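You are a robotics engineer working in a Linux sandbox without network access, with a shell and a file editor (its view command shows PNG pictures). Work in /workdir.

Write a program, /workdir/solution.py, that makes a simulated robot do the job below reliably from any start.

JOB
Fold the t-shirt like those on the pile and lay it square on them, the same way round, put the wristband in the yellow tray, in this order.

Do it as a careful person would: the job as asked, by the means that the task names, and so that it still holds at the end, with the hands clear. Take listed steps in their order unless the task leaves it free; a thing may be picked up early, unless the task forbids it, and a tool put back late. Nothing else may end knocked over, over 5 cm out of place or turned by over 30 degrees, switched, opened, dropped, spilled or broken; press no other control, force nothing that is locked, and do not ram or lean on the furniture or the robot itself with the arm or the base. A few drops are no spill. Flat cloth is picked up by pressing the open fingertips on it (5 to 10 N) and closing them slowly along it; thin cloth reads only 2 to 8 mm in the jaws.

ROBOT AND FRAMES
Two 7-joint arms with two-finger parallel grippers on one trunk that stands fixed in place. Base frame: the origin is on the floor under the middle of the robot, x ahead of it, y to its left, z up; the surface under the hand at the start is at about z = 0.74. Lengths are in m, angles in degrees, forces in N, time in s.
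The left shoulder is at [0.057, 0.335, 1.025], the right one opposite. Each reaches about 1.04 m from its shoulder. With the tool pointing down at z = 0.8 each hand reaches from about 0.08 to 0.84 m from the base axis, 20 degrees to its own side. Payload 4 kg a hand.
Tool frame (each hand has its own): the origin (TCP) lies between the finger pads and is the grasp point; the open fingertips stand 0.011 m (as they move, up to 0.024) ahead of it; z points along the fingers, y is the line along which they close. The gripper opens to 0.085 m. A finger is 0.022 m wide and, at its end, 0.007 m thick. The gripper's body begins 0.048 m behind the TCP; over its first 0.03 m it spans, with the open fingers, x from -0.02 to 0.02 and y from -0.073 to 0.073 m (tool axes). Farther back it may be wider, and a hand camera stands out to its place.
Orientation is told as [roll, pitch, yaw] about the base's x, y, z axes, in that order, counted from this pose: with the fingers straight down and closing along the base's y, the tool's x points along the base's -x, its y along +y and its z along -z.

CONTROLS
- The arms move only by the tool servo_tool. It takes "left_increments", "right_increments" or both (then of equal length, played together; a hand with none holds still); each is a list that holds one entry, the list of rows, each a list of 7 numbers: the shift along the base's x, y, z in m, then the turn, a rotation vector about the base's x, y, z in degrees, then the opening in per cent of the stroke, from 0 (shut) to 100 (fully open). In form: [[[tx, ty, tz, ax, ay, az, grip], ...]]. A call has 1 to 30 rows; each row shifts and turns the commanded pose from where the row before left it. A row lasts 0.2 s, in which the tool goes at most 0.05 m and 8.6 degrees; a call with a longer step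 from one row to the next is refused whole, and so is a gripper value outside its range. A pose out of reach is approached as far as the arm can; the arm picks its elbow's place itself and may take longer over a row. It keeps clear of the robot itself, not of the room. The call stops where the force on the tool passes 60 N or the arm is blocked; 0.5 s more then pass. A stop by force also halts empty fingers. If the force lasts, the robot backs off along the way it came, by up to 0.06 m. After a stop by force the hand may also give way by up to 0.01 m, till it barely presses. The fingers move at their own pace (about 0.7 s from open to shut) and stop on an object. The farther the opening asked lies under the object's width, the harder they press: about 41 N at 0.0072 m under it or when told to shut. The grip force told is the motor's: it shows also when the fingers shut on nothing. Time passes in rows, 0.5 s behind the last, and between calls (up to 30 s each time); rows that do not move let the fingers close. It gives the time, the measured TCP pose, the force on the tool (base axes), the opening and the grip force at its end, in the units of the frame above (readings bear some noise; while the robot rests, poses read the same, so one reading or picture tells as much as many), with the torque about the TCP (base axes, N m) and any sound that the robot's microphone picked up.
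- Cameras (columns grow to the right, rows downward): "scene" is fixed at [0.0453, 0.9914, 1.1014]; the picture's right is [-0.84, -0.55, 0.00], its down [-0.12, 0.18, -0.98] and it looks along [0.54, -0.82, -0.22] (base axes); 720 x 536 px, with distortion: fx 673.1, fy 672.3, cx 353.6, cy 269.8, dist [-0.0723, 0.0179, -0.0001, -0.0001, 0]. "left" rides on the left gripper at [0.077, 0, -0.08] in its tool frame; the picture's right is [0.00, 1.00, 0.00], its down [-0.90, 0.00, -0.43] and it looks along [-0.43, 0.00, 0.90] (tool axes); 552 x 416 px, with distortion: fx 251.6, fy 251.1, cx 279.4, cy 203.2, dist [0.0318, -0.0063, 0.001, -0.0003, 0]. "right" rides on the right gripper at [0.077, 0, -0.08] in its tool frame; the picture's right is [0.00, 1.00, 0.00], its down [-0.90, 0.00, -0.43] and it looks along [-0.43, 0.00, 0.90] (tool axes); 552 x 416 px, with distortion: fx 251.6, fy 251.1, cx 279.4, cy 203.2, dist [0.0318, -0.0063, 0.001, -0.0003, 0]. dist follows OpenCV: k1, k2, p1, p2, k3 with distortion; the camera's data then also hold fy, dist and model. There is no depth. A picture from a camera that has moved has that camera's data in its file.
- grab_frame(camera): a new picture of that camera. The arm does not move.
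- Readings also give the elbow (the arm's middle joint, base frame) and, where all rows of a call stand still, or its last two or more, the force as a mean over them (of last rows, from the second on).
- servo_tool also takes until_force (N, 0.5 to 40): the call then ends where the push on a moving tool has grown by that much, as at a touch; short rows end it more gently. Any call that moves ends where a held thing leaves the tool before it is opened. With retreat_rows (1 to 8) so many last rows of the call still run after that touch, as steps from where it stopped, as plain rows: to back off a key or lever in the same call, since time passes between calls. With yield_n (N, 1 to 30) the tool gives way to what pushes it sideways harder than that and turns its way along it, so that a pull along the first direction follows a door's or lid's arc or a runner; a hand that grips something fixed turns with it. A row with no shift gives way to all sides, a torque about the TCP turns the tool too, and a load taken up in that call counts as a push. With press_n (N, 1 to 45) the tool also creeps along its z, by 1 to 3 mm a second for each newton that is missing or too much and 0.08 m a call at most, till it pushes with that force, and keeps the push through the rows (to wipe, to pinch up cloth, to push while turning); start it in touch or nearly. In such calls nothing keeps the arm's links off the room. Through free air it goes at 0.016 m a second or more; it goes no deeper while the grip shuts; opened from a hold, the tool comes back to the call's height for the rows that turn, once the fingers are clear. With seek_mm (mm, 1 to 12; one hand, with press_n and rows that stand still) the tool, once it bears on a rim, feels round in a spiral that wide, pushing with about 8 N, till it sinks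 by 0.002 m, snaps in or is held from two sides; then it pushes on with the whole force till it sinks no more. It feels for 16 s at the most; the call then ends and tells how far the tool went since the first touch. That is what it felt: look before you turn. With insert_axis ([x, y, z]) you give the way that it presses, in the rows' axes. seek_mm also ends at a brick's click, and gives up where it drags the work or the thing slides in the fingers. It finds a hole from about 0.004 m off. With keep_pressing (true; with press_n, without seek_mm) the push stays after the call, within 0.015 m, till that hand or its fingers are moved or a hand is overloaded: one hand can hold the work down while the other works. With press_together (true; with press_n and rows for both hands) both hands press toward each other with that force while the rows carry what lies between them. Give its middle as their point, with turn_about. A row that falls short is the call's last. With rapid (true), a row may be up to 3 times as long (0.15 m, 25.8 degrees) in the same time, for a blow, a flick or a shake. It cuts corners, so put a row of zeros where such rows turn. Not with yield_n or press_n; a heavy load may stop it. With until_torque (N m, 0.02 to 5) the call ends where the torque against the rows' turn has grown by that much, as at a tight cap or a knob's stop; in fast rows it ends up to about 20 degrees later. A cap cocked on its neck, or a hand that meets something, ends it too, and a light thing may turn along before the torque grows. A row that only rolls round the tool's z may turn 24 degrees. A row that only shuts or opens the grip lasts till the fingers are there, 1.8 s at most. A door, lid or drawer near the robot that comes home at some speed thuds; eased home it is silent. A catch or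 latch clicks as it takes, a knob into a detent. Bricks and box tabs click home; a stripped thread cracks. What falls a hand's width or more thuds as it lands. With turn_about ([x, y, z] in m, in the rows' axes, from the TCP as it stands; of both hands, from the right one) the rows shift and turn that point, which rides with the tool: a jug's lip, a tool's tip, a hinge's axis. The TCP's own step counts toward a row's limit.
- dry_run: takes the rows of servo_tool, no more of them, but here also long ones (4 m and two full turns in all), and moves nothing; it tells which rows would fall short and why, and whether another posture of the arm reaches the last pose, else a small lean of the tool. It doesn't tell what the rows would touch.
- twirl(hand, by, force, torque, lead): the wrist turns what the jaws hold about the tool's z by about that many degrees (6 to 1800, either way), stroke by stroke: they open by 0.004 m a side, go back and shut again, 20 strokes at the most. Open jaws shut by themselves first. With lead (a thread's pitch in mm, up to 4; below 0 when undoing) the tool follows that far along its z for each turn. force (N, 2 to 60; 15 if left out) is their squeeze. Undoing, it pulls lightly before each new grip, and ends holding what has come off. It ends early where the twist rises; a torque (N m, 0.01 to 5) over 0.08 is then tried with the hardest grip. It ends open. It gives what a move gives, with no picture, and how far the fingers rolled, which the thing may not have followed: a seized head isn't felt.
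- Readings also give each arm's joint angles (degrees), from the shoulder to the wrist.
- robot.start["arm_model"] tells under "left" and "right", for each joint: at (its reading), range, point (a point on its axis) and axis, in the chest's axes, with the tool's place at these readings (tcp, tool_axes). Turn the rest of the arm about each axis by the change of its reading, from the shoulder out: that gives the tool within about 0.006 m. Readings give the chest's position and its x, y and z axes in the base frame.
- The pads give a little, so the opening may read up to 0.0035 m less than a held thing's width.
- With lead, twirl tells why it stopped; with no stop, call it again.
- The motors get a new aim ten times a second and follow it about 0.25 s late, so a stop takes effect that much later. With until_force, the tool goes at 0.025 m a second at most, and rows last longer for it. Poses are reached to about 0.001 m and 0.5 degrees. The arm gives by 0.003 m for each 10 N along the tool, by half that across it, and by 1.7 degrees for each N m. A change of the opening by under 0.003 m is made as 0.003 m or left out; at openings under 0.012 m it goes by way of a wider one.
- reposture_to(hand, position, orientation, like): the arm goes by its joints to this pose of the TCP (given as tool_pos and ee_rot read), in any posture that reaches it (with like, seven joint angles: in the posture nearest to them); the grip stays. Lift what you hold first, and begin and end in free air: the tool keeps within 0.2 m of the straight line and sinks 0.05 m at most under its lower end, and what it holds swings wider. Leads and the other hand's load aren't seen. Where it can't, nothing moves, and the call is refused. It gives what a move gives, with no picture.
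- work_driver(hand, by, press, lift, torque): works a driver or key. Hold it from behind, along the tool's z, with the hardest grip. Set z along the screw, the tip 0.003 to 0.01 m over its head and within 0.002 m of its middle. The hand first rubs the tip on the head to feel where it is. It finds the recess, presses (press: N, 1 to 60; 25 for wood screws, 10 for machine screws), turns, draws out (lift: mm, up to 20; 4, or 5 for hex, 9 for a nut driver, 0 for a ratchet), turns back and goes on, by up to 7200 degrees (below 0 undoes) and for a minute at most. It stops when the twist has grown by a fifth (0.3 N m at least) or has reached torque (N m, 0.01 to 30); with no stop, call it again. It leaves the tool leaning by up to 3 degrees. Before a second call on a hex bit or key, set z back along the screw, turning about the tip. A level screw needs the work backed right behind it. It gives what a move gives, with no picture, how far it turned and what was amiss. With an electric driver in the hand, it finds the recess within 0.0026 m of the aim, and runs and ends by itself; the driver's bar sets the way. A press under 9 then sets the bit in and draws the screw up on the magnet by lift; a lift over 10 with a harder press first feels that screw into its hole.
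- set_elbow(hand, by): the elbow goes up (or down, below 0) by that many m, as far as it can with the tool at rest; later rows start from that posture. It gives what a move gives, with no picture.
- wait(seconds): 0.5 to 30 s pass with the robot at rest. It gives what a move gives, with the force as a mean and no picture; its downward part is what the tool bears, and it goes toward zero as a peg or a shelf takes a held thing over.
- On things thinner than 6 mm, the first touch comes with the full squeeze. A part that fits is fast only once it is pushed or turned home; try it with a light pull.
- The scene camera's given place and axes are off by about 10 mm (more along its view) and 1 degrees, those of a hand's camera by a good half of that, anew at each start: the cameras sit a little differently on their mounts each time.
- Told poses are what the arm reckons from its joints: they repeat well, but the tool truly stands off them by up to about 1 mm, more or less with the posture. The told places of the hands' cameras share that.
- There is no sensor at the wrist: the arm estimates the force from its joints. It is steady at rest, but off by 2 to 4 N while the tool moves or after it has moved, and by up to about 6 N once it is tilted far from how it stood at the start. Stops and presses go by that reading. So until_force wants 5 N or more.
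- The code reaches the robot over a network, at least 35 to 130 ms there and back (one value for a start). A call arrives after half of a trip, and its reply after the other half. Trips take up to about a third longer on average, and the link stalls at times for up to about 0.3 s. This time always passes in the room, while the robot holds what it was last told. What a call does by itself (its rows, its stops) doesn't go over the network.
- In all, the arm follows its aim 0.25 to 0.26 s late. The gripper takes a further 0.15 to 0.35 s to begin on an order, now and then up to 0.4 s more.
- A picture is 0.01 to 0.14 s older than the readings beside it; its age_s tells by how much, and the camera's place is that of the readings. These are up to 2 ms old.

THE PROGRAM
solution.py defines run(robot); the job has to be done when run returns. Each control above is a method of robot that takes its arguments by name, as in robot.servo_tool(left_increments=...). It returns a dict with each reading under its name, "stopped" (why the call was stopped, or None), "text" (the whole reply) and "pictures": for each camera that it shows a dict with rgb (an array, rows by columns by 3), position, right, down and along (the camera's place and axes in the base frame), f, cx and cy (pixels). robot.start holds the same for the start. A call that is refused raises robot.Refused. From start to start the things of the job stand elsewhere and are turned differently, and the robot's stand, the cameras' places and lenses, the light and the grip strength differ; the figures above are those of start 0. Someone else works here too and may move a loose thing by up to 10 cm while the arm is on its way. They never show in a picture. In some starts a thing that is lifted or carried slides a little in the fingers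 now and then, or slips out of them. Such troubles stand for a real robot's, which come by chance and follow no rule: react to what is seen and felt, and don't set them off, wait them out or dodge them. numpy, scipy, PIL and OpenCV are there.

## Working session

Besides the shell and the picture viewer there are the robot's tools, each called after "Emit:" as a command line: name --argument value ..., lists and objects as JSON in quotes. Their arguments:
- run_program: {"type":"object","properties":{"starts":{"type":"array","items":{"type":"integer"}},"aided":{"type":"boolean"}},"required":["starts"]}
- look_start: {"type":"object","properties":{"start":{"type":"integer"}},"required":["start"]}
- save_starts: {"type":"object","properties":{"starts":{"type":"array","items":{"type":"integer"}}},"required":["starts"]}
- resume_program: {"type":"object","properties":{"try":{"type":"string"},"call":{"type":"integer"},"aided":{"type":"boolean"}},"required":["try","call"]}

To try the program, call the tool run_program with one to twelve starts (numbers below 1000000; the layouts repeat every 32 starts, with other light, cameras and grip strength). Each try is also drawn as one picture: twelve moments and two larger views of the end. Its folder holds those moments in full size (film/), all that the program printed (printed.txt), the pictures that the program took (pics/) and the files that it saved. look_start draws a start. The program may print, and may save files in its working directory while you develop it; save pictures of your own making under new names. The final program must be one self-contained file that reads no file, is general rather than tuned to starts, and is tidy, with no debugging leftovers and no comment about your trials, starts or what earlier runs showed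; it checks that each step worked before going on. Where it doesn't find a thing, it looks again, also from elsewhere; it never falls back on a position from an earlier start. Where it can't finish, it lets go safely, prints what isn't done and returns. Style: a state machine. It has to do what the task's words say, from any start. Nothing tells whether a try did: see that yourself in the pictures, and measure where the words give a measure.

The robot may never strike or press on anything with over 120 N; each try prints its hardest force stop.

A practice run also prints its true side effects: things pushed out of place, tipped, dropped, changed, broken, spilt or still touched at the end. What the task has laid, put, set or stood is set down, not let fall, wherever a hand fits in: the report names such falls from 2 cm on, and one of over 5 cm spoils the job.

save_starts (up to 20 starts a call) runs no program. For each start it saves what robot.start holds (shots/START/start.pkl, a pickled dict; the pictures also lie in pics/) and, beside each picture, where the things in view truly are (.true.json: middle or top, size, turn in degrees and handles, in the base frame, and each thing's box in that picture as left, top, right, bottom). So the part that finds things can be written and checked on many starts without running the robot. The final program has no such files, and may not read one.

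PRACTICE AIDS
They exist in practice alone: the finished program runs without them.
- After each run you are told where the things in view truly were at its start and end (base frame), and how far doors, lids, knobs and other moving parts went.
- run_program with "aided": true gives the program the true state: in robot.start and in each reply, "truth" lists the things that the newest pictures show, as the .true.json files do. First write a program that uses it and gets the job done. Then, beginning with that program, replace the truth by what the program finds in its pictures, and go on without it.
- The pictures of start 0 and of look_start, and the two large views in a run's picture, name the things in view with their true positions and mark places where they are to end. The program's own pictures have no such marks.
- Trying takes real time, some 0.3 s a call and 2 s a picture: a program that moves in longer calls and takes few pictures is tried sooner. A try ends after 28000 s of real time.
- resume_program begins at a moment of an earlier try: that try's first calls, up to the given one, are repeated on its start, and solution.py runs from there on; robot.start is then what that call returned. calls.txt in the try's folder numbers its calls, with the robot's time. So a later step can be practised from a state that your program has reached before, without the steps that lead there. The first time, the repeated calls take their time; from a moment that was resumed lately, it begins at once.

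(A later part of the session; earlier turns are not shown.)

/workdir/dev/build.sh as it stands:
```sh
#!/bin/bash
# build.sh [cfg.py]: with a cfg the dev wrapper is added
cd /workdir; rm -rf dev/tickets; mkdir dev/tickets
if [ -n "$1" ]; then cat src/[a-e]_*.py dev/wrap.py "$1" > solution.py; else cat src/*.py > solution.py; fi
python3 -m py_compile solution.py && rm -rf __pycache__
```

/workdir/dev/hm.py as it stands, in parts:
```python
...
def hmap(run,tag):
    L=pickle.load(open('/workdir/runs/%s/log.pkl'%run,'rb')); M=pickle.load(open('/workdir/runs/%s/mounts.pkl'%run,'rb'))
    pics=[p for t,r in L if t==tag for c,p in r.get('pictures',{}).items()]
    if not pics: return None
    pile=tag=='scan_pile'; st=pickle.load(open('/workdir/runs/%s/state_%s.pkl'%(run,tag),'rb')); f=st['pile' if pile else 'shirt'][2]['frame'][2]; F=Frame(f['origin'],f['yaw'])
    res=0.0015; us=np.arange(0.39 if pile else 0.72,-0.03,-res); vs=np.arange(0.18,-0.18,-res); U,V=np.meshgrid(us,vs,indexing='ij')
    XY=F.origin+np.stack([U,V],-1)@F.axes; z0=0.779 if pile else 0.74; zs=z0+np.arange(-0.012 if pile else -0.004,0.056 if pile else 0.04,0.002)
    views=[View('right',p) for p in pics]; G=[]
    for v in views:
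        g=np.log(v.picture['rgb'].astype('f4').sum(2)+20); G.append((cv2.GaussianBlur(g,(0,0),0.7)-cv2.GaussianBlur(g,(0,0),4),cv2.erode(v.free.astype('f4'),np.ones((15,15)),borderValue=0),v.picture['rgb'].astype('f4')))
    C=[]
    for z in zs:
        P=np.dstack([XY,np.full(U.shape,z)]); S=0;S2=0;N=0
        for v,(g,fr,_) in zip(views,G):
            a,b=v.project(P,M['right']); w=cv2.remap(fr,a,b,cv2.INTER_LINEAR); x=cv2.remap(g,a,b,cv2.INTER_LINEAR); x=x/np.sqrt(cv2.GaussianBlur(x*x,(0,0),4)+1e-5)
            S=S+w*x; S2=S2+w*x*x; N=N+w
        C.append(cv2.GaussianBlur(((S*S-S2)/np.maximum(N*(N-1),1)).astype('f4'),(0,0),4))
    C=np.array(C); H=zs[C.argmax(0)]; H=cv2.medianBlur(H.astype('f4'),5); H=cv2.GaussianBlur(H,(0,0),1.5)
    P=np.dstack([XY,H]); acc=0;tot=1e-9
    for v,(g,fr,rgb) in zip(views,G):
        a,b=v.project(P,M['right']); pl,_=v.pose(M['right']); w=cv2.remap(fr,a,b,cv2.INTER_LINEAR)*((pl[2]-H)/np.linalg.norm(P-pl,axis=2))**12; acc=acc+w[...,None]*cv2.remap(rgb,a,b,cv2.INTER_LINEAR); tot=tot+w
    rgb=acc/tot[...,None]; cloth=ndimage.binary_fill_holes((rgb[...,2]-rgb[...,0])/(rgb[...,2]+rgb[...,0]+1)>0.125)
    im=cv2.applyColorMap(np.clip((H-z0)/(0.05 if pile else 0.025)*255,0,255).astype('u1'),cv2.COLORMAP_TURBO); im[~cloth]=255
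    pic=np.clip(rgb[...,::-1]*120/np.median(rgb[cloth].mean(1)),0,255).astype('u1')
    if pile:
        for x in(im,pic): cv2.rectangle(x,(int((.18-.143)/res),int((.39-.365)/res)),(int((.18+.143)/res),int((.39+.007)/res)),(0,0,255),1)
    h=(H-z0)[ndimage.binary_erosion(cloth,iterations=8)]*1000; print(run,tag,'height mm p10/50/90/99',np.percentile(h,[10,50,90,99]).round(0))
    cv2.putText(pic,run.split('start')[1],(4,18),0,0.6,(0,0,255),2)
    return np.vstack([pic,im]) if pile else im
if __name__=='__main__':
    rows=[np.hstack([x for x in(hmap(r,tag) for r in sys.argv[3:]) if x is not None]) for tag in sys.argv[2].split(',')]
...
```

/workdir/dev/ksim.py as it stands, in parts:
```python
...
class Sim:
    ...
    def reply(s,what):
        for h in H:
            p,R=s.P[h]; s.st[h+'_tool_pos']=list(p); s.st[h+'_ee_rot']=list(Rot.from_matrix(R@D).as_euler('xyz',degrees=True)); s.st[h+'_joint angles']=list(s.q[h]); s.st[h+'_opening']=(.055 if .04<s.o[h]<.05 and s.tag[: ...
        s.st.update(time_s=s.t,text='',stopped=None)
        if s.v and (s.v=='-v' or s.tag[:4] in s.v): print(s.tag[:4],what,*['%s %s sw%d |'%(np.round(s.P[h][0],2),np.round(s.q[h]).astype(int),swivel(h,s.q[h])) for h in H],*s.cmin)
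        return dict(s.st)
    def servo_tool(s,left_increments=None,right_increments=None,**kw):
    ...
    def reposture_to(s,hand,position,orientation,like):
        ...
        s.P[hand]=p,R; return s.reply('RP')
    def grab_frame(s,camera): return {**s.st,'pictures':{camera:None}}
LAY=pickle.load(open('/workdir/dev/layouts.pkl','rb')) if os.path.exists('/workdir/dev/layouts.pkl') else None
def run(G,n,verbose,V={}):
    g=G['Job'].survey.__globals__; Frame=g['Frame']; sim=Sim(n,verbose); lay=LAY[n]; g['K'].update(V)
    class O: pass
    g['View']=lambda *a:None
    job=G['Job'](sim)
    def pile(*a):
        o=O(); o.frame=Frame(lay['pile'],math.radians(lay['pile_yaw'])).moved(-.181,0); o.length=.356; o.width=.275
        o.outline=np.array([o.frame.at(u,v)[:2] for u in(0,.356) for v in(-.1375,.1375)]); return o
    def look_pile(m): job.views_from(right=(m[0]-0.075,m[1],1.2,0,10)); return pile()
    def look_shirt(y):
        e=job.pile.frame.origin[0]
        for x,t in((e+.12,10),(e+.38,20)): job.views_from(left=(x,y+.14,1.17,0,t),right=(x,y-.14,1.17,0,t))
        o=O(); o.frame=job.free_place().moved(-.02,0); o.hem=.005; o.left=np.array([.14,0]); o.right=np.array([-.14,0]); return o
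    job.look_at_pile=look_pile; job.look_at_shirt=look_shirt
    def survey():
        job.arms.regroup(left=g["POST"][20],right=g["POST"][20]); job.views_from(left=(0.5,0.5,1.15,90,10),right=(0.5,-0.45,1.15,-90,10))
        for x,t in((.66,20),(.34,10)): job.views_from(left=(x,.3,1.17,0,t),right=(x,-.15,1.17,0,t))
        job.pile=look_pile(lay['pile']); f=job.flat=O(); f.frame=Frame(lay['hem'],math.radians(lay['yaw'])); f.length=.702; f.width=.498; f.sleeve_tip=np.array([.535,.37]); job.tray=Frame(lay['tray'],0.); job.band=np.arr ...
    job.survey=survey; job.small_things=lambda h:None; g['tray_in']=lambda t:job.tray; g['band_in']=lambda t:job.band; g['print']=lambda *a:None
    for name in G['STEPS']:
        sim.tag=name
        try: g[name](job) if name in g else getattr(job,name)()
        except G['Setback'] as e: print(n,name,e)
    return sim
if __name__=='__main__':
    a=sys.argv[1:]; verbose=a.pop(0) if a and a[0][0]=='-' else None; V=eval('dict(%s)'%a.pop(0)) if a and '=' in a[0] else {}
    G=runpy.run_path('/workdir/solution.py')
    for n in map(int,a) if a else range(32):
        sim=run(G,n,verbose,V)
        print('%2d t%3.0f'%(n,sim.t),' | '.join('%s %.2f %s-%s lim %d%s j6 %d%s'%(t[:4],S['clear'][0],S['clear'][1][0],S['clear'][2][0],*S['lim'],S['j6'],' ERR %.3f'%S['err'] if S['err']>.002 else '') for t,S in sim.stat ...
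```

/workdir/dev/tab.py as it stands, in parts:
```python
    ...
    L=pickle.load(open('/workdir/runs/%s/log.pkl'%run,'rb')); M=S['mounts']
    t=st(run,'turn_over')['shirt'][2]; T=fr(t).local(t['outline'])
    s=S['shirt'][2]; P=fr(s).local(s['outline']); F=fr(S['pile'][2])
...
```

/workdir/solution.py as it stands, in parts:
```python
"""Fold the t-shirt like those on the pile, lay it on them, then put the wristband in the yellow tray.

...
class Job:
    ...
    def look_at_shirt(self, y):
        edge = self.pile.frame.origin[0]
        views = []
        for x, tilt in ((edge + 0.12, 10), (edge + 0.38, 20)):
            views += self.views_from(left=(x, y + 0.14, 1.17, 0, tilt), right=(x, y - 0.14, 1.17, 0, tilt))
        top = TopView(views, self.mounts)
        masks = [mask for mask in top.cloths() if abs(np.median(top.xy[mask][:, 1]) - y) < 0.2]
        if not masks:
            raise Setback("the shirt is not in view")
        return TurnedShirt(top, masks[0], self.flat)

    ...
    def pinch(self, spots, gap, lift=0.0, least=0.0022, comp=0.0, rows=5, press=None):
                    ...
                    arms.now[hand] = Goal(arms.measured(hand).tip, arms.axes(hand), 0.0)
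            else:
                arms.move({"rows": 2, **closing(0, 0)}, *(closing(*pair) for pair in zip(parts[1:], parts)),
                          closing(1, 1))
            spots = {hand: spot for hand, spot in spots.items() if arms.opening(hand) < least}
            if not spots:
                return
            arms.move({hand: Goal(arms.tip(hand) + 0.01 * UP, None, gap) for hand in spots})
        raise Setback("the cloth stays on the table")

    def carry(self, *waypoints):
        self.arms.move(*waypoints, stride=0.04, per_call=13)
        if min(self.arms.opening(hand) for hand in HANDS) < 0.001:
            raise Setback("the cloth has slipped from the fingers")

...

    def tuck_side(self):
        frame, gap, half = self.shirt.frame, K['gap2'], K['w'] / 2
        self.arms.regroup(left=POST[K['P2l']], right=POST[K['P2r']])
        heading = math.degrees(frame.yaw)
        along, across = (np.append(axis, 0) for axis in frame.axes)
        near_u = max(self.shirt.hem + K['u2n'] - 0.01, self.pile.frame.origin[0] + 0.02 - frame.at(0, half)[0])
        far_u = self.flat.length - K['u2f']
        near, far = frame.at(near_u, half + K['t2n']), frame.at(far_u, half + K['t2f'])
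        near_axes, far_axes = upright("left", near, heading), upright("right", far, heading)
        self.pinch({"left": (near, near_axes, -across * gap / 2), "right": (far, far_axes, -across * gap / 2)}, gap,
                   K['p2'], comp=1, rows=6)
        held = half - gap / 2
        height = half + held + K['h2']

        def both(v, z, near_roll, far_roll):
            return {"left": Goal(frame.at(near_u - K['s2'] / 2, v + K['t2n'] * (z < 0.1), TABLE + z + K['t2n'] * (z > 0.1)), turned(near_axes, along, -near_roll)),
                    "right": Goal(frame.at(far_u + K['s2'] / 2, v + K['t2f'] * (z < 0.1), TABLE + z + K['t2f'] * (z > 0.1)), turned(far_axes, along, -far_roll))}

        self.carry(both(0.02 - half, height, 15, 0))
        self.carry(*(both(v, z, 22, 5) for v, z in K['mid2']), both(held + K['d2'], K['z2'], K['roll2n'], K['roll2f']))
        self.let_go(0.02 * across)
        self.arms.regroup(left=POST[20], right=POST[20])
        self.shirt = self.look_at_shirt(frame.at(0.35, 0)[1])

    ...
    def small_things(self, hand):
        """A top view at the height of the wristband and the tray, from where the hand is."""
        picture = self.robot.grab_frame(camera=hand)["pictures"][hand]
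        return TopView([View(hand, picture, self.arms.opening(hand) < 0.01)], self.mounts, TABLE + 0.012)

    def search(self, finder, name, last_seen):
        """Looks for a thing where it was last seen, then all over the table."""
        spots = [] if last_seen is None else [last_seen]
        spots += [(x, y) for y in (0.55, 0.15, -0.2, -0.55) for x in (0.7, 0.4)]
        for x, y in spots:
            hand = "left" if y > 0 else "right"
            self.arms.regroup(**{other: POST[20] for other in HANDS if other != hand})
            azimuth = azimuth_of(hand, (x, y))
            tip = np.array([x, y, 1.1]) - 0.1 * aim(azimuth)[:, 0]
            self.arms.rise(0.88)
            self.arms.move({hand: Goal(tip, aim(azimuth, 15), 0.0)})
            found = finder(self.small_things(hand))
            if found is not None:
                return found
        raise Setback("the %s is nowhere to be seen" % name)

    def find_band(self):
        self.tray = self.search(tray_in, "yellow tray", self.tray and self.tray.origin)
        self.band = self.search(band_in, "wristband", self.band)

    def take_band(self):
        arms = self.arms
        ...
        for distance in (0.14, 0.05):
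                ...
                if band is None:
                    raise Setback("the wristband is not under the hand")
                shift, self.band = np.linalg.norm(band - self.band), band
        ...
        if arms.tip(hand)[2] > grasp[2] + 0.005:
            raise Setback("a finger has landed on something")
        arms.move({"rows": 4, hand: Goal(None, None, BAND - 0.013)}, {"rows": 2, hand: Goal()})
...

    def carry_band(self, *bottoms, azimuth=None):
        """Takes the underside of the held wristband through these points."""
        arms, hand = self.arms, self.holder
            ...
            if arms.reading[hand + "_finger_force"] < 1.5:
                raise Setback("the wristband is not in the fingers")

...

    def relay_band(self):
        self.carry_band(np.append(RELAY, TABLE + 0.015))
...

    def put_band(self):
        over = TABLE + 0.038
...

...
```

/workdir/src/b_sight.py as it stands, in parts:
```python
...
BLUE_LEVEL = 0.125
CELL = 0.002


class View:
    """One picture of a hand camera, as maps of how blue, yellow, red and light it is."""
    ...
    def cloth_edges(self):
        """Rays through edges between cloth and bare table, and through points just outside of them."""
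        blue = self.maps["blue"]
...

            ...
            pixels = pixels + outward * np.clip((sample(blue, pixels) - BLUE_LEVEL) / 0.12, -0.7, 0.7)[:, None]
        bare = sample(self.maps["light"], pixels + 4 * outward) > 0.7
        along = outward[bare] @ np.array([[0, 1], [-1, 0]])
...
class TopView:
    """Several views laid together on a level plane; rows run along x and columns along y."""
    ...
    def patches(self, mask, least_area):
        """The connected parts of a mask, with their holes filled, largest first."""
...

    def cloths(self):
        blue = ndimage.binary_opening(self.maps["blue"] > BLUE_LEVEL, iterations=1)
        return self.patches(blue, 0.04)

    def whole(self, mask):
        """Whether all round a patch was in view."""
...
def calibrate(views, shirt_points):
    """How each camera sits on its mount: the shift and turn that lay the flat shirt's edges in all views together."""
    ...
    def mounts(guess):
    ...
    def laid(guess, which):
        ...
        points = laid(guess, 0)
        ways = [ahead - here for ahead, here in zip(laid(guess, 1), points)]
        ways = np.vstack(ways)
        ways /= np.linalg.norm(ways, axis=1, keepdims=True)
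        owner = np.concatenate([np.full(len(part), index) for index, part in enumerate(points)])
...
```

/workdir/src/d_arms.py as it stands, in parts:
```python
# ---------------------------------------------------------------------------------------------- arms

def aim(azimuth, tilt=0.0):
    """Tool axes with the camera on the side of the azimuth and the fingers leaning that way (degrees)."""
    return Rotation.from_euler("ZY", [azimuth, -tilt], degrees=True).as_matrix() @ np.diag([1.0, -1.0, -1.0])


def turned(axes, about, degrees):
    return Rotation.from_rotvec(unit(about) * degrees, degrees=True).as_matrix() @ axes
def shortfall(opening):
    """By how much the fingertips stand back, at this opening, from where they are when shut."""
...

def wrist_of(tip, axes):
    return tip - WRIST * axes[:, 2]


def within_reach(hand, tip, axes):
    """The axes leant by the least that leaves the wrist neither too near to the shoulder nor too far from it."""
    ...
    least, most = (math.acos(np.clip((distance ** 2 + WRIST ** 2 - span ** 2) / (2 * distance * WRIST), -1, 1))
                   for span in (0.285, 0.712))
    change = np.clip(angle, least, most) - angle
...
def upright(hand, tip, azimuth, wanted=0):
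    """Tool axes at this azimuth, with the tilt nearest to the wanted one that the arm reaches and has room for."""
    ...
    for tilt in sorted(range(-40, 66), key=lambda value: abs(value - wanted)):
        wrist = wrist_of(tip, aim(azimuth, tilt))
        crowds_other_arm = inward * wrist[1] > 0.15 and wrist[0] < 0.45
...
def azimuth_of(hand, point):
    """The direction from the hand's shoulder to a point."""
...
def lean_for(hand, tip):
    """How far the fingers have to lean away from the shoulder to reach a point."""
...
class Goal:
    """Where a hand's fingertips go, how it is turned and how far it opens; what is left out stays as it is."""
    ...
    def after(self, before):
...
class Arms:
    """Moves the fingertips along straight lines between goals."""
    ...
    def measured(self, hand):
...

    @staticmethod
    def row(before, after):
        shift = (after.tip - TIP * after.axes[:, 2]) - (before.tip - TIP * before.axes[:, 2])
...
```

View /workdir/view/a.png

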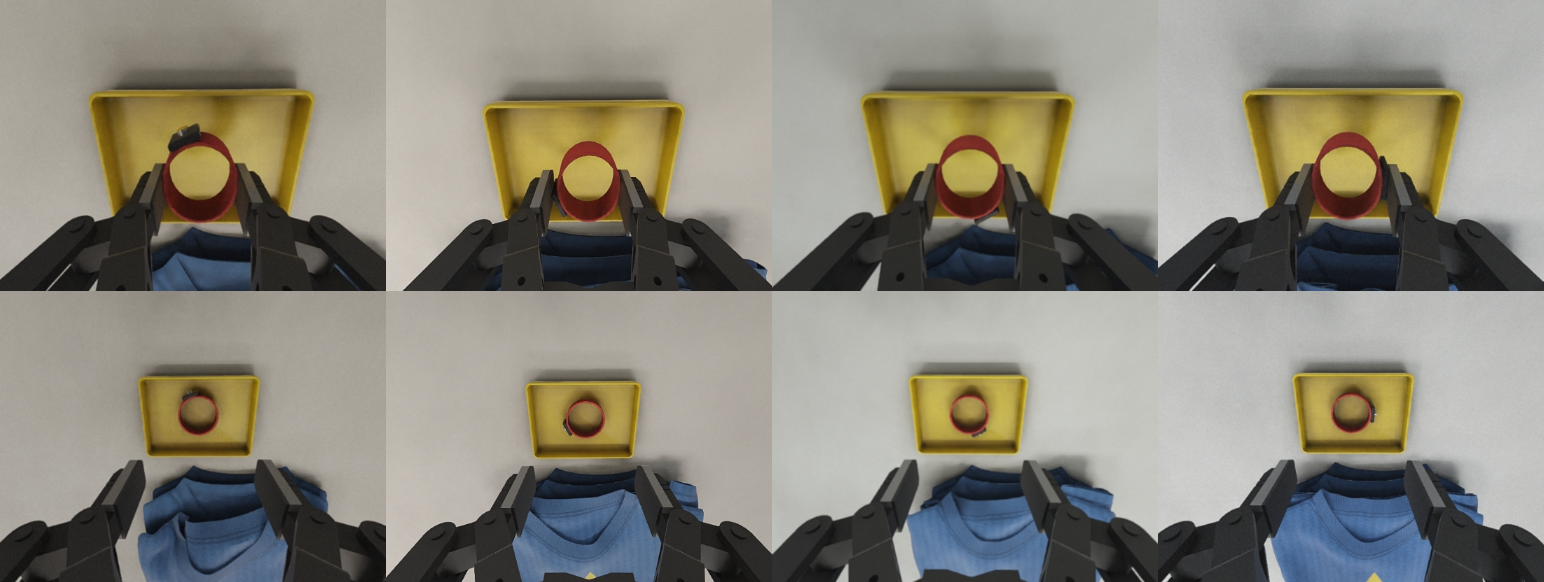

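```bash
cd /workdir; mkdir -p dev/old && cp -r src dev/old/src020 && cp dev/wrap.py dev/old/wrap020.py && cp dev/ksim.py dev/old/ksim020.py
cat > src/a_head.py <<'E'
"""Fold the t-shirt like those on the pile, lay it on them, then put the wristband in the yellow tray.

The shirt lies face down with its collar away from the robot. It is folded in three two-handed moves:
  1. its right side is carried right over, which turns it face up with one side folded under;
  2. it is lifted along the other fold line, so that the free side hangs, and laid down on that side;
  3. the strip is lifted across its middle and laid on the pile, collar end first.
Each move is aimed from a fresh top view made by the hand cameras, and checked in the next one.
The states, and where each one leads after a setback, are listed in State and PLAN.
"""
import collections
import contextlib
import enum
import math

import cv2
import numpy as np
from scipy import ndimage
from scipy.optimize import least_squares
from scipy.spatial import cKDTree
from scipy.spatial.transform import Rotation

UP = np.array([0.0, 0.0, 1.0])
TABLE = 0.74            # height of the table top
CLOTH = 0.742           # height of flat cloth
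BAND = 0.055            # width of the wristband

HANDS = ("left", "right")
SHOULDER = {"left": np.array([0.057, 0.335, 1.025]), "right": np.array([0.057, -0.335, 1.025])}
TIP = 0.0245            # from the TCP to the ends of the shut fingers
WRIST = TIP + 0.309     # from the ends of the shut fingers to the wrist centre
SPAN = (0.285, 0.721)   # how near to its shoulder and how far from it a wrist can be
STROKE = 0.085


class Setback(Exception):
    """A step did not work out."""


class OutOfReach(Setback):
    """A move fell short although nothing stopped it."""


def unit(vector):
    vector = np.asarray(vector, float)
    return vector / np.linalg.norm(vector)


class Frame:
    """A frame on the table: u runs along its heading, v to the left of that."""

    def __init__(self, origin, yaw):
        self.origin = np.array(origin[:2], float)
        self.yaw = yaw
        self.heading = math.degrees(yaw)
        self.along = np.array([math.cos(yaw), math.sin(yaw), 0.0])
        self.across = np.cross(UP, self.along)

    def at(self, u, v, z=TABLE):
        return np.append(self.origin, z) + u * self.along + v * self.across

    def local(self, points):
        return (np.asarray(points)[..., :2] - self.origin) @ np.column_stack([self.along, self.across])[:2]

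    def moved(self, u, v, turn=0.0):
        return Frame(self.at(u, v), self.yaw + turn)


E
python3 - <<'E'
p='/workdir/src/b_sight.py'; s=open(p).read()
s=s.replace('''    def cloths(self):
        blue = ndimage.binary_opening(self.maps["blue"] > BLUE_LEVEL, iterations=1)
        return self.patches(blue, 0.04)
''','''    def cloths(self, where=True):
        blue = ndimage.binary_opening((self.maps["blue"] > BLUE_LEVEL) & where, iterations=1)
        return self.patches(blue, 0.04)
''')
s=s.replace('''        ways = [ahead - here for ahead, here in zip(laid(guess, 1), points)]
        ways = np.vstack(ways)
''','''        ways = np.vstack(laid(guess, 1)) - np.vstack(points)
''')
s=s.replace('''"""Rays through edges between cloth and bare table, and through points just outside of them."""''','''"""Rays through edges between cloth and bare table, and through points a step farther along them."""''')
s=s.replace('''CELL = 0.002
''','''BARE_LEVEL = 0.7
CELL = 0.002
''').replace('''pixels + 4 * outward) > 0.7''','''pixels + 4 * outward) > BARE_LEVEL''')
s=s.rstrip('\n')+'\n\n\n'
open(p,'w').write(s)
E
cat > src/c_measure.py <<'E'
# ---------------------------------------------------------------------------------------------- measuring

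def outline_of(top, mask):
    return top.xy[ndimage.binary_dilation(mask) & ~mask]


def edge_line(points, start, end, side):
    """The line v = offset + slope * u along the left (side 1) or right (side -1) edge of an outline."""
    places = []
    for u in np.arange(start, end, 0.01):
        cut = points[np.abs(points[:, 0] - u) < 0.004, 1]
        if len(cut):
            places.append((u, side * np.max(side * cut)))
    if len(places) < 8:
        raise Setback("an edge of the cloth is missing in the picture")
    u, v = np.array(places).T
    return least_squares(lambda line: line[0] + line[1] * u - v, [np.median(v), 0], loss="cauchy", f_scale=0.003).x


def centred(frame, outline, start, end):
    """The frame turned and shifted onto the middle line between an outline's two sides, and their distance."""
    for _ in range(2):
        left, right = (edge_line(frame.local(outline), start, end, side) for side in (1, -1))
        offset, slope = (left + right) / 2
        frame = frame.moved(0, offset, math.atan(slope))
    return frame, (left - right) @ [1, (start + end) / 2]


def near_end(points, half_width):
    """Where an outline ends toward the robot, over its middle part."""
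    cuts = [points[np.abs(points[:, 1] - v) < 0.005, 0] for v in np.linspace(-half_width, half_width, 15)]
    return float(np.median([cut.min() for cut in cuts if len(cut)]))


def emblem_in(top, mask):
    """The middle of the yellow print on a shirt's front, or None."""
    prints = top.patches(mask & (top.maps["yellow"] > 0.15), 0.0012)
    return top.xy[prints[0]].mean(0) if prints else None


def band_in(top):
    """The middle of the red wristband, or None."""
    red = top.maps["red"] > 0.15
    for patch in top.patches(ndimage.binary_dilation(red, iterations=8), 0.003):
        middle, radius = cv2.minEnclosingCircle(top.xy[patch & red].astype(np.float32))
        if 0.018 < radius < 0.05:
            return np.array(middle)
    return None


def tray_in(top):
    """The yellow tray, or None; fingers may hide a part of it."""
    for patch in top.patches(top.maps["yellow"] > 0.25, 0.006):
        tray = Tray(top.xy[patch])
        if 0.095 < tray.size[0] and 0.135 < tray.size[1] < 0.19 and top.whole(patch):
            return tray
    return None


class Tray:
    """The tray; its frame starts in its middle and heads along its short side."""

    def __init__(self, points):
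        middle, sides, angle = cv2.minAreaRect(points.astype(np.float32))
        heading = angle if sides[0] < sides[1] else angle + 90
        self.frame = Frame(middle, math.radians((heading + 90) % 180 - 90))
        self.size = np.sort(sides)

    def holds(self, band):
        return bool(np.all(np.abs(self.frame.local(band)) < (self.size - BAND) / 2))


class FlatShirt:
    """The shirt as it lies spread out; its frame starts in the middle of the hem."""

    def __init__(self, top, mask, length):
        if not top.whole(mask):
            raise Setback("a part of the shirt is out of view")
        if emblem_in(top, mask) is not None:
            raise Setback("the shirt does not lie face down")
        outline = outline_of(top, mask)
        start = Frame((outline[:, 0].max() - length, np.median(outline[:, 1])), 0.0)
        frame, self.width = centred(start, outline, 0.1, 0.36)
        self.frame = frame.moved(frame.local(outline)[:, 0].max() - length, 0)
        self.length = length
        self.mask = mask
        points = self.frame.local(outline)
        upper = points[points[:, 0] > length / 2]
        self.cuff = -upper[:, 1].min()
        if abs(upper[:, 1].max() - self.cuff) > 0.05 or self.cuff < 0.6 * self.width:
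            raise Setback("the shirt is not spread out")
        self.sleeve_edge = edge_line(upper[:, ::-1] * [-1, 1], self.width / 2 - 0.02, self.cuff - 0.02, 1)


class TurnedShirt:
    """The shirt face up with the side toward the pile folded under, and perhaps the other side too."""

    def __init__(self, top, mask, flat):
        if not top.whole(mask):
            raise Setback("a part of the shirt is out of view")
        self.mask = mask
        self.outline = outline_of(top, mask)
        frame = Frame(emblem_in(top, mask), 0.0)
        for _ in range(2):
            left, right = (edge_line(frame.local(self.outline), -0.4, -0.14, side) for side in (1, -1))
            self.narrow = (left - right) @ [1, -0.27] < 0.68 * flat.width
            middle = (left + right) / 2 if self.narrow else left - [flat.width / 2, 0]
            frame = frame.moved(0, 0, math.atan2(-(middle @ [1, -0.36]), 0.36))
        points = frame.local(self.outline)
        self.frame = frame.moved(points[np.abs(points[:, 1]) < 0.11, 0].max() - flat.length, 0)
        points = self.frame.local(self.outline)
        self.hem = near_end(points, 0.1)
        self.left = edge_line(points, 0.08, 0.62 if self.narrow else 0.38, 1)
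        self.right = edge_line(points, 0.08, 0.62, -1)


class Pile:
    """The folded shirts, from two views; their frame starts in the middle of the fold and heads for the collar."""

    def __init__(self, views, mounts, near):
        self.top = self.height(views, mounts, near)
        top = TopView(views[:1], mounts, self.top - 0.004)
        mask = self.find(top, near)
        if not top.whole(mask):
            raise Setback("a part of the pile is out of view")
        self.outline = outline_of(top, mask)
        start = Frame((np.percentile(self.outline[:, 0], 2), np.median(self.outline[:, 1])), 0.0)
        frame, self.width = centred(start, self.outline, 0.04, 0.28)
        self.frame = frame.moved(near_end(frame.local(self.outline), 0.35 * self.width), 0)
        self.length = self.frame.local(self.outline)[:, 0].max()
        self.middle = self.frame.at(self.length / 2, 0)[:2]

    @staticmethod
    def find(top, near):
        for mask in top.cloths():
            if np.linalg.norm(top.xy[mask].mean(0) - near) < 0.15:
                return mask
        raise Setback("the pile is not in view")

    def height(self, views, mounts, near):
        """The height at which the two lines of sight to the top shirt's emblem meet."""
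        level = TABLE + 0.05
        spots, slopes = [], []
        for view in views:
            top = TopView([view], mounts, level)
            emblem = emblem_in(top, self.find(top, near))
            if emblem is None:
                raise Setback("no shirt's front shows on top of the pile")
            camera, _ = view.pose(mounts[view.hand])
            spots.append(emblem)
            slopes.append((camera[:2] - emblem) / (camera[2] - level))
        spread = slopes[0] - slopes[1]
        return level + (spots[1] - spots[0]) @ spread / (spread @ spread)

    def covers(self, points, margin):
        return np.all(np.abs(self.frame.local(points) - [self.length / 2, 0])
                      < np.array([self.length, self.width]) / 2 + margin, axis=-1)

    def bounds(self, outline):
        """How far an outline reaches to the front, right, back and left in this pile's frame."""
        points = self.frame.local(outline)
        return np.concatenate([points.min(0), points.max(0)])


E
python3 - <<'E'
p='/workdir/src/d_arms.py'; s=open(p).read()
s=s.replace('''# ---------------------------------------------------------------------------------------------- arms

def aim''','''# ---------------------------------------------------------------------------------------------- arms

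REST = {"left": np.array([0.5, 0.25, 1.1]), "right": np.array([0.5, -0.25, 1.1])}
ELBOW_UP = (-3, 20, -20, 69, 7, 92, -16)        # joint angles at rest
ELBOW_OUT = (-28, 37, -80, 68, 37, 102, -41)    # the right arm at rest, leaving room for the left one under it


def aim''')
s=s.replace('''def wrist_of(tip, axes):
    return tip - WRIST * axes[:, 2]


''','').replace("wrist = wrist_of(tip, aim(azimuth, tilt))","wrist = tip - WRIST * aim(azimuth, tilt)[:, 2]")
s=s.replace("for span in (0.285, 0.712))","for span in SPAN)")
s=s[:s.index("    @staticmethod\n    def row")]+'''    def holds(self, hand):
        return self.opening(hand) > self.now[hand].opening + 0.001 and self.reading[hand + "_finger_force"] > 1.5

    def take_stock(self, hands):
        """Goes on from where the hands truly are."""
        for hand in hands:
            here = self.measured(hand)
            self.now[hand] = Goal(here.tip, here.axes, self.now[hand].opening)

    @staticmethod
    def row(before, after):
        shift = (after.tip - TIP * after.axes[:, 2]) - (before.tip - TIP * before.axes[:, 2])
        turn = Rotation.from_matrix(after.axes @ before.axes.T).as_rotvec(degrees=True)
        return [float(value) for value in (*shift, *turn, np.clip(100 * after.opening / STROKE, 0, 100))]

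    def steps(self, start, goals, stride):
        """The poses of both hands, row by row, from a start to the next goals."""
        ends = {hand: goals[hand].after(start[hand]) for hand in HANDS if hand in goals}
        longest = max(np.linalg.norm(end.tip - start[hand].tip) for hand, end in ends.items())
        for count in range(max(goals.get("rows", 1), math.ceil(longest / stride - 1e-6)), 120):
            poses = [start]
            for part in np.arange(1, count + 1) / count:
                pose = dict(start)
                for hand, end in ends.items():
                    begin = start[hand]
                    tip = begin.tip + part * (end.tip - begin.tip)
                    turn = Rotation.from_matrix(end.axes @ begin.axes.T).as_rotvec()
                    axes = within_reach(hand, tip, Rotation.from_rotvec(part * turn).as_matrix() @ begin.axes)
                    pose[hand] = Goal(tip, axes, begin.opening + part * (end.opening - begin.opening))
                poses.append(pose)
            rows = np.array([self.row(a[hand], b[hand]) for a, b in zip(poses, poses[1:]) for hand in ends])
            if np.linalg.norm(rows[:, :3], axis=1).max() < 0.0495 and np.linalg.norm(rows[:, 3:6], axis=1).max() < 8.5:
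                return poses[1:]
        raise Setback("a move cannot be planned")

    def move(self, *waypoints, stride=0.045, per_call=30, slack=0.012, **options):
        """Goes through waypoints, each a dict of a goal for each hand that moves and perhaps a least row count."""
        poses = [self.now]
        for goals in waypoints:
            poses += self.steps(poses[-1], goals, stride)
        hands = [hand for hand in HANDS if any(hand in goals for goals in waypoints)]
        calls = math.ceil((len(poses) - 1) / per_call)
        for batch in np.array_split(np.arange(1, len(poses)), calls):
            rows = {hand + "_increments": [[self.row(poses[i - 1][hand], poses[i][hand]) for i in batch]]
                    for hand in hands}
            reply = self.robot.servo_tool(**rows, **options)
            self.reading.update(reply)
            self.now = dict(poses[batch[-1]])
            astray = max(np.linalg.norm(self.measured(hand).tip - self.tip(hand)) for hand in hands)
            if reply["stopped"] or astray > min(slack, 0.012):
                self.take_stock(hands)
            if reply["stopped"]:
                raise Setback("a move was stopped: " + reply["stopped"])
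            if astray > slack:
                raise OutOfReach("a move fell short")

    def feel(self, hand, tip, force):
        """Goes slowly toward a point, but only until the hand touches something."""
        with contextlib.suppress(Setback):
            self.move({hand: Goal(tip)}, stride=0.005, slack=0.004, until_force=force)

    def rise(self, height):
        low = [hand for hand in HANDS if self.tip(hand)[2] < height - 0.02]
        if low:
            self.move({hand: Goal(np.append(self.tip(hand)[:2], height)) for hand in low})

    def regroup(self, **postures):
        """Takes the hands to their resting places and the arms into known postures, which leave room for a move."""
        goals = {hand: Goal(REST[hand], aim(0), 0.0) for hand in postures}
        self.rise(0.9)
        joints = {hand: self.reading[hand + "_joint angles"] for hand in postures}
        if all(angles[5] > 0 and abs(angles[6]) < 110 for angles in joints.values()):
            with contextlib.suppress(OutOfReach):
                self.move(goals)
        for hand, posture in postures.items():
            if np.abs(np.subtract(self.reading[hand + "_joint angles"], posture)).max() > 15:
                self.reading.update(self.robot.reposture_to(hand=hand, position=(REST[hand] + TIP * UP).tolist(),
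                                                            orientation=[0, 0, 180], like=list(posture)))
                self.take_stock([hand])
        self.move(goals)

    def release(self):
        """Sets down gently whatever the hands hold, lets go of it and rises."""
        self.reading.update(self.robot.wait(seconds=0.5))
        self.take_stock(HANDS)
        holders = [hand for hand in HANDS if self.holds(hand)]
        if holders:
            with contextlib.suppress(Setback):
                self.move({hand: Goal(np.minimum(self.tip(hand), [np.inf, np.inf, 0.85])) for hand in holders},
                          per_call=13)
            for hand in holders:
                self.feel(hand, np.append(self.tip(hand)[:2], TABLE + 0.004), 6)
            self.move({"rows": 3, **{hand: Goal(opening=self.opening(hand) + 0.025) for hand in holders}})
        self.rise(0.9)


class Pinch:
    """Open fingertips pressed on cloth on either side of a point; the hand slides so far while they shut."""

    def __init__(self, point, axes, gap, depth, slide=(0.0, 0.0, 0.0)):
        self.point = point + UP * (0.008 * abs(axes[2, 0]) - depth)
        self.axes = axes
        self.gap = gap
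        self.slide = np.array(slide)

    def above(self, height, shut=False):
        return Goal(self.point + height * UP, self.axes, 0.0 if shut else self.gap)

    def stage(self, asked, reached):
        """Asks the fingers to shut by a part of the gap, and keeps their pressure at the part they have reached."""
        tip = self.point + asked * self.slide + shortfall(self.gap * (1 - reached)) * self.axes[:, 2]
        return Goal(tip, opening=self.gap * (1 - asked))


'''
open(p,'w').write(s)
E
cat > src/e_job.py <<'E'
# ---------------------------------------------------------------------------------------------- the job

ONE_LAYER = 0.0022      # least opening of fingers that hold a pinch of one layer of cloth
TWO_LAYERS = 0.0049
FLARE = 0.006           # the strip is folded so much narrower than the pile, since its folds widen as it hangs
NEAT = 0.025            # how far the folded shirt's edges may lie off those of the pile
RELAY = np.array([0.56, 0.0])       # where the wristband is passed from one hand to the other
K = dict(on=0.10, of=0.125, vn=0.018, vf=-0.008, h2=0.003, d2=0.015, s2=0.028, in3=0.055, s3=0.012, d3=0.04, tl=0, tl1=10, tl2=30, pivot=0.016, e3=0.007, depth3=0.0007, mid2=((-0.045, 0.11), (0.02, 0.045)), hold=0.094)


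class State(enum.Enum):
    SURVEY = "survey"
    TURN_OVER = "turn_over"
    INSPECT = "inspect"
    TUCK_SIDE = "tuck_side"
    STACK = "stack"
    CHECK_PILE = "check_pile"
    FIND_BAND = "find_band"
    TAKE_BAND = "take_band"
    RELAY_BAND = "relay_band"
    PUT_BAND = "put_band"
    CHECK_TRAY = "check_tray"
    DONE = "done"


# For each state: how many setbacks it may meet, and the state that follows one.
PLAN = {State.SURVEY: (3, State.SURVEY),
        State.TURN_OVER: (2, State.INSPECT),
        State.INSPECT: (3, State.INSPECT),
        State.TUCK_SIDE: (2, State.INSPECT),
        State.STACK: (2, State.INSPECT),
        State.CHECK_PILE: (2, State.CHECK_PILE),
        State.FIND_BAND: (2, State.FIND_BAND),
        State.TAKE_BAND: (6, State.FIND_BAND),
        State.RELAY_BAND: (5, State.FIND_BAND),
        State.PUT_BAND: (5, State.FIND_BAND),
        State.CHECK_TRAY: (3, State.FIND_BAND)}
MOST_STEPS = 60


class Job:
    """The state machine: each state is a method that does one step and returns the next state."""

    def __init__(self, robot):
        self.robot = robot
        self.arms = Arms(robot)
        self.mounts = {hand: np.zeros(6) for hand in HANDS}
        self.setbacks = collections.Counter()
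        self.undone = {"shirt": "the shirt is not folded and laid on the pile",
                       "wristband": "the wristband is not in the yellow tray"}
        self.flat = self.shirt = self.pile = self.tray = self.band = None
        self.shirt_y = self.half_width = None
        self.lifted = False
        self.holder = self.lean = self.grip_height = None

    def work(self):
        state = State.SURVEY
        for _ in range(MOST_STEPS):
            state = self.step(state)
            if state is State.DONE:
                break
        with contextlib.suppress(Setback, self.robot.Refused):
            self.arms.release()
            self.arms.regroup(left=ELBOW_UP, right=ELBOW_UP)
        print("Not done: %s." % "; ".join(self.undone.values()) if self.undone else "The job is done.")

    def step(self, state):
        try:
            return getattr(self, state.value)()
        except (Setback, self.robot.Refused, ValueError) as trouble:
            print("Setback in %s: %s" % (state.name, trouble))
        with contextlib.suppress(Setback, self.robot.Refused):
            self.arms.release()
        self.setbacks[state] += 1
        allowed, fallback = PLAN[state]
        return fallback if self.setbacks[state] <= allowed else State.DONE

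    # ------------------------------------------------------------------ looking

    def view(self, hand):
        return View(hand, self.robot.grab_frame(camera=hand)["pictures"][hand], self.arms.opening(hand) < 0.01)

    def views_from(self, state, **places):
        """Pictures with the fingertips at (x, y, z, azimuth, tilt); each setback of the state shifts those places."""
        shift = ((0, 0, 0), (-0.02, 0.05, 0.03), (0.02, -0.05, 0.02), (-0.04, 0, 0.05))[self.setbacks[state] % 4]
        self.arms.rise(0.88)
        self.arms.move({hand: Goal(np.add(place[:3], shift), aim(*place[3:]), 0.0) for hand, place in places.items()})
        return [self.view(hand) for hand in places]

    def look_at_pile(self, state, middle):
        x, y = middle
        views = [self.views_from(state, right=(x - 0.075, y + aside, 1.2, 0, 10))[0] for aside in (0.13, 0)]
        return Pile(views[::-1], self.mounts, middle)

    def lies_as_seen(self, mask, points):
        """Whether the cloth round these points, under the hands, still lies where the mask has it."""
        top = TopView([self.view(hand) for hand in HANDS], self.mounts)
        near = np.min([np.linalg.norm(top.xy - point[:2], axis=2) for point in points], axis=0) < 0.08
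        cloth = top.maps["blue"] > BLUE_LEVEL
        bare = ~cloth & (top.maps["light"] > BARE_LEVEL)
        stray = (cloth & ~ndimage.binary_dilation(mask, iterations=8)) | (bare & ndimage.binary_erosion(mask, iterations=8))
        stray &= near & top.seen & ~self.pile.covers(top.xy, 0.02)
        self.stray = stray.sum() * CELL ** 2
        return stray.sum() * CELL ** 2 < 0.001

    def survey(self):
        """Looks over the table, sets the cameras right and measures the spread shirt and the pile."""
        self.arms.regroup(left=ELBOW_UP, right=ELBOW_UP)
        views = self.views_from(State.SURVEY, left=(0.5, 0.5, 1.15, 90, 10), right=(0.5, -0.45, 1.15, -90, 10))
        for x, tilt in ((0.66, 20), (0.34, 10)):
            views += self.views_from(State.SURVEY, left=(x, 0.3, 1.17, 0, tilt), right=(x, -0.15, 1.17, 0, tilt))
        top = TopView(views, self.mounts)
        if len(top.cloths()) < 2:
            raise Setback("the shirt and the pile are not both in view")
        self.mounts = calibrate(views, top.xy[top.cloths()[0]])
        top = TopView(views, self.mounts)
        shirt, pile = top.cloths()[:2]
        self.pile = self.look_at_pile(State.SURVEY, top.xy[pile].mean(0))
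        self.flat = FlatShirt(top, shirt, 2 * self.pile.length - 0.01)
        self.shirt_y = self.flat.frame.origin[1]
        self.half_width = (self.pile.width - FLARE) / 2
        top = TopView(views, self.mounts, TABLE + 0.015)
        self.tray, self.band = tray_in(top), band_in(top)
        if self.tray is None:
            self.tray = self.search(tray_in, "yellow tray", None)
        return State.TURN_OVER

    def inspect(self):
        """Looks at the shirt on the table, checks the last fold and goes on by how far the shirt has come."""
        self.arms.regroup(left=ELBOW_UP, right=ELBOW_UP)
        edge, y = self.pile.frame.origin[0], self.shirt_y
        views = []
        for x, tilt in ((edge + 0.12, 10), (edge + 0.38, 20)):
            views += self.views_from(State.INSPECT, left=(x, y + 0.14, 1.17, 0, tilt), right=(x, y - 0.14, 1.17, 0, tilt))
        top = TopView(views, self.mounts)
        masks = [mask for mask in top.cloths(~self.pile.covers(top.xy, 0.012)) if abs(top.xy[mask][:, 1].mean() - y) < 0.25]
        if not masks:
            if self.lifted:
                return State.CHECK_PILE
            raise Setback("the shirt is not in view")
        if emblem_in(top, masks[0]) is None:
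            return State.SURVEY
        self.shirt = shirt = TurnedShirt(top, masks[0], self.flat)
        folds = [-shirt.right, shirt.left] if shirt.narrow else [-shirt.right]
        misfit = max(abs(fold @ [1, u] - self.half_width) for fold in folds for u in (0.08, 0.62))
        if abs(shirt.hem) > 0.06 or misfit > 0.06:
            raise Setback("the shirt does not lie flat and straight")
        return State.STACK if shirt.narrow else State.TUCK_SIDE

    # ------------------------------------------------------------------ handling cloth

    def take_cloth(self, mask, thickness, rows, **pinches):
        """Pinches the cloth with both hands; one that gets too little spreads it out again and presses harder."""
        arms = self.arms
        arms.move({hand: pinch.above(0.1, shut=True) for hand, pinch in pinches.items()})
        if not self.lies_as_seen(mask, [pinch.point for pinch in pinches.values()]):
            raise Setback("the shirt has been moved")
        arms.move(*({hand: pinch.above(height) for hand, pinch in pinches.items()} for height in (0.06, 0.016)))

        def stages(parts):
            return [{hand: pinch.stage(asked, reached) for hand, pinch in pinches.items()}
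                    for asked, reached in zip([*parts[1:], parts[-1]], parts)]

        parts = np.linspace(0, 1, rows + 1)
        for attempt in range(3):
            if attempt:
                arms.move(*stages(parts[::-1]))
                for pinch in pinches.values():
                    pinch.point = pinch.point - 0.001 * UP
            arms.move({"rows": 2, **{hand: pinch.stage(0, 0) for hand, pinch in pinches.items()}}, *stages(parts))
            pinches = {hand: pinch for hand, pinch in pinches.items() if arms.opening(hand) < thickness}
            if not pinches:
                break
        if min(arms.opening(hand) for hand in HANDS) < ONE_LAYER:
            raise Setback("the cloth stays on the table")
        self.carry({hand: Goal(arms.tip(hand) + 0.03 * UP) for hand in HANDS})

    def carry(self, *waypoints):
        """Moves the held cloth; a move that falls short is taken up again toward its end."""
        try:
            self.arms.move(*waypoints, stride=0.04, per_call=13)
        except OutOfReach:
            self.arms.move(waypoints[-1], stride=0.04, per_call=13, slack=0.04)
        if min(self.arms.opening(hand) for hand in HANDS) < 0.001:
            raise Setback("the cloth has slipped from the fingers")

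    def let_go(self, away):
        """Opens the fingers and draws them off the cloth, first along it and then up and apart."""
        arms = self.arms
        arms.move({hand: Goal(opening=0.03) for hand in HANDS},
                  {hand: Goal(arms.tip(hand) + away) for hand in HANDS},
                  {hand: Goal(arms.tip(hand) + 1.25 * away + [0, aside, 0.06]) for hand, aside in zip(HANDS, (0.03, 0))})

    # ------------------------------------------------------------------ folding

    def free_place(self, far_hold):
        """A frame for the turned shirt that is clear of the pile and the tray, with its far hold within reach."""
        taken = max(self.pile.outline[:, 1].max(), self.tray.frame.origin[1] + self.tray.size[1] / 2)
        least = taken + 0.025 + self.half_width
        for y in np.append(np.arange(-0.03, least, -0.005), least):
            frame = Frame((self.pile.frame.origin[0] - 0.012, y), 0.0)
            if np.linalg.norm(frame.at(*far_hold) - SHOULDER["right"]) < 0.995:
                break
        return frame

    def turn_over(self):
        """Carries the right side over by its hem corner and its sleeve's upper edge, which keeps the shoulder taut."""
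        flat, half, gap = self.flat, self.half_width, 0.044
        near_v, far_v = flat.width / 2 + 0.002 - gap, flat.cuff - K['hold']
        near_u = max(0.016, self.pile.frame.origin[0] + 0.01 - flat.frame.at(0, -near_v)[0])
        far_u = flat.sleeve_edge @ [1, far_v] - 0.016
        twist = math.degrees(math.atan(-flat.sleeve_edge[1]))
        place = self.free_place((far_u, far_v))
        near_slide = flat.frame.across * gap / 2
        far_slide = turned(near_slide, UP, -twist)
        corner, sleeve = flat.frame.at(near_u, -near_v) - near_slide, flat.frame.at(far_u, -far_v) - far_slide
        self.arms.regroup(left=ELBOW_UP, right=ELBOW_OUT)
        self.take_cloth(flat.mask, ONE_LAYER, 5,
                        left=Pinch(corner, aim(flat.frame.heading, -20), gap, 0.0012, near_slide),
                        right=Pinch(sleeve, upright("right", sleeve, flat.frame.heading - twist), gap, 0.0012, far_slide))

        def both(near, far, roll, azimuth):
            return {"left": Goal(place.at(near_u, near[0], TABLE + near[1]), turned(aim(0, -10), place.along, -roll)),
                    "right": Goal(place.at(far_u, far[0], TABLE + far[1]), aim(azimuth, 9))}

        near_z, far_z = 0.98 * (near_v + half), 0.92 * (far_v + half)
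        near_end_v, far_end_v = near_v + K['vn'], far_v + K['vf']
        self.shirt_y = place.at(0, 0.08)[1]
        self.carry(both((-half - K['on'], near_z), (-half - K['of'], far_z), 20, 0))
        self.carry(both((0.05 - half, near_z), (0.06 - half, far_z), 20, 0),
                   both((near_end_v - 0.01, 0.04), (near_end_v - 0.01, 0.09), 0, twist),
                   both((near_end_v, 0.016), (far_end_v, 0.016), 0, twist))
        self.let_go(0.012 * place.across)
        return State.INSPECT

    def tuck_side(self):
        """Lifts the left fold line till the side hangs free, and draws that side flat under the shirt."""
        frame, half, gap = self.shirt.frame, self.half_width, 0.052
        near_u = max(self.shirt.hem + 0.03, self.pile.frame.origin[0] + 0.02 - frame.at(0, half)[0])
        far_u = self.flat.length - 0.075
        spots = {"left": frame.at(near_u, half), "right": frame.at(far_u, half)}
        axes = {hand: upright(hand, spot, frame.heading) for hand, spot in spots.items()}
        self.arms.regroup(left=ELBOW_UP, right=ELBOW_OUT)
        self.take_cloth(self.shirt.mask, ONE_LAYER, 6,
                        **{hand: Pinch(spots[hand], axes[hand], gap, 0.0012, -frame.across * gap / 2) for hand in HANDS})
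        stretch, held = K['s2'] / 2, half - gap / 2

        def both(v, z, near_roll, far_roll):
            return {"left": Goal(frame.at(near_u - stretch, v, TABLE + z), turned(axes["left"], frame.along, -near_roll)),
                    "right": Goal(frame.at(far_u + stretch, v, TABLE + z), turned(axes["right"], frame.along, -far_roll))}

        self.shirt_y = frame.at(self.flat.length / 2, 0)[1]
        self.carry(both(0.02 - half, half + held + K['h2'], 15, 0))
        self.carry(*(both(v, z, 22, 5) for v, z in K['mid2']), both(held + K['d2'], 0.016, 30, 10))
        self.let_go(0.02 * frame.across)
        return State.INSPECT

    def stack(self):
        """Lifts the strip across its middle, by both layers of each side, and lays it on the pile from back to front."""
        arms, frame, gap = self.arms, self.shirt.frame, 0.065
        self.pile = pile = self.look_at_pile(State.STACK, self.pile.middle)
        u = self.flat.length - pile.length + 0.002
        left, right = self.shirt.left @ [1, u] - K['in3'], self.shirt.right @ [1, u] + K['in3']
        axes = {"left": aim(frame.heading - 90, K['tl']), "right": aim(frame.heading - 90)}
        arms.regroup(left=ELBOW_UP, right=ELBOW_UP)
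        self.take_cloth(self.shirt.mask, TWO_LAYERS, 7, left=Pinch(frame.at(u, left), axes["left"], gap, K['depth3']),
                        right=Pinch(frame.at(u, right), axes["right"], gap, K['depth3']))
        middle, spread = (left + right) / 2, (left - right + K['s3']) / 2
        sides = {"left": spread, "right": -spread}
        hang = pile.length - gap / 2

        def over_pile(point, left_lean):
            goals = {}
            for hand, lean in zip(HANDS, (left_lean, 0)):
                tip = pile.frame.at(point[0], sides[hand], pile.top + point[1])
                leant = within_reach(hand, tip, aim(pile.frame.heading - 90, lean))
                goals[hand] = Goal(tip + K['pivot'] * (leant[:, 2] - axes[hand][:, 2]), leant)
            return goals

        back, front = np.array([pile.length + K['d3'] - 0.005, hang + 0.005]), np.array([gap / 2 + 0.035, 0.04])
        self.lifted = True
        self.carry({hand: Goal(frame.at(u, middle + sides[hand], pile.top + hang + 0.03)) for hand in HANDS})
        self.carry(over_pile(back + [0.005, 0.025], K['tl1']))
        self.carry({"rows": 8, **over_pile(back, K['tl1'])})
        self.carry(*(over_pile(back + part * (front - back), K['tl1'] + part * (K['tl2'] - K['tl1'])) for part in (0.33, 0.67, 1)),
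                   over_pile((gap / 2 + K['e3'], 0.02), K['tl2']))
        self.let_go(-0.04 * pile.frame.along)
        arms.move({"left": Goal(arms.tip("left") + [0.08, 0.12, 0.08]), "right": Goal(arms.tip("right") + [0.08, 0, 0.06])})
        return State.CHECK_PILE

    def check_pile(self):
        """Makes sure that the pile has grown by a shirt, and measures how square that one lies."""
        self.arms.regroup(left=ELBOW_UP, right=ELBOW_UP)
        self.stacked = stacked = self.look_at_pile(State.CHECK_PILE, self.pile.middle)
        if stacked.top < self.pile.top + 0.008:
            raise Setback("the pile has not grown")
        misfit = np.abs(self.pile.bounds(stacked.outline) - self.pile.bounds(self.pile.outline)).max()
        if misfit > NEAT:
            self.undone["shirt"] = "the folded shirt lies %.0f mm off the edges of the pile" % (1000 * misfit)
        else:
            del self.undone["shirt"]
        return State.FIND_BAND

    # ------------------------------------------------------------------ the wristband

    def small_things(self, hand):
        """A top view at the height of the wristband and the tray, from where the hand is."""
        return TopView([self.view(hand)], self.mounts, TABLE + 0.012)

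    def search(self, finder, name, last_seen):
        """Looks for a thing where it was last seen, then all over the table."""
        spots = [] if last_seen is None else [last_seen]
        spots += [(x, y) for y in (0.55, 0.15, -0.2, -0.55) for x in (0.7, 0.4)]
        for x, y in spots:
            hand = "left" if y > 0 else "right"
            azimuth = azimuth_of(hand, (x, y))
            self.arms.regroup(left=ELBOW_UP, right=ELBOW_UP)
            self.arms.move({hand: Goal(np.array([x, y, 1.1]) - 0.1 * aim(azimuth)[:, 0], aim(azimuth, 15))})
            found = finder(self.small_things(hand))
            if found is not None:
                return found
        raise Setback("the %s is nowhere to be seen" % name)

    def find_band(self):
        self.tray = self.search(tray_in, "yellow tray", self.tray.frame.origin)
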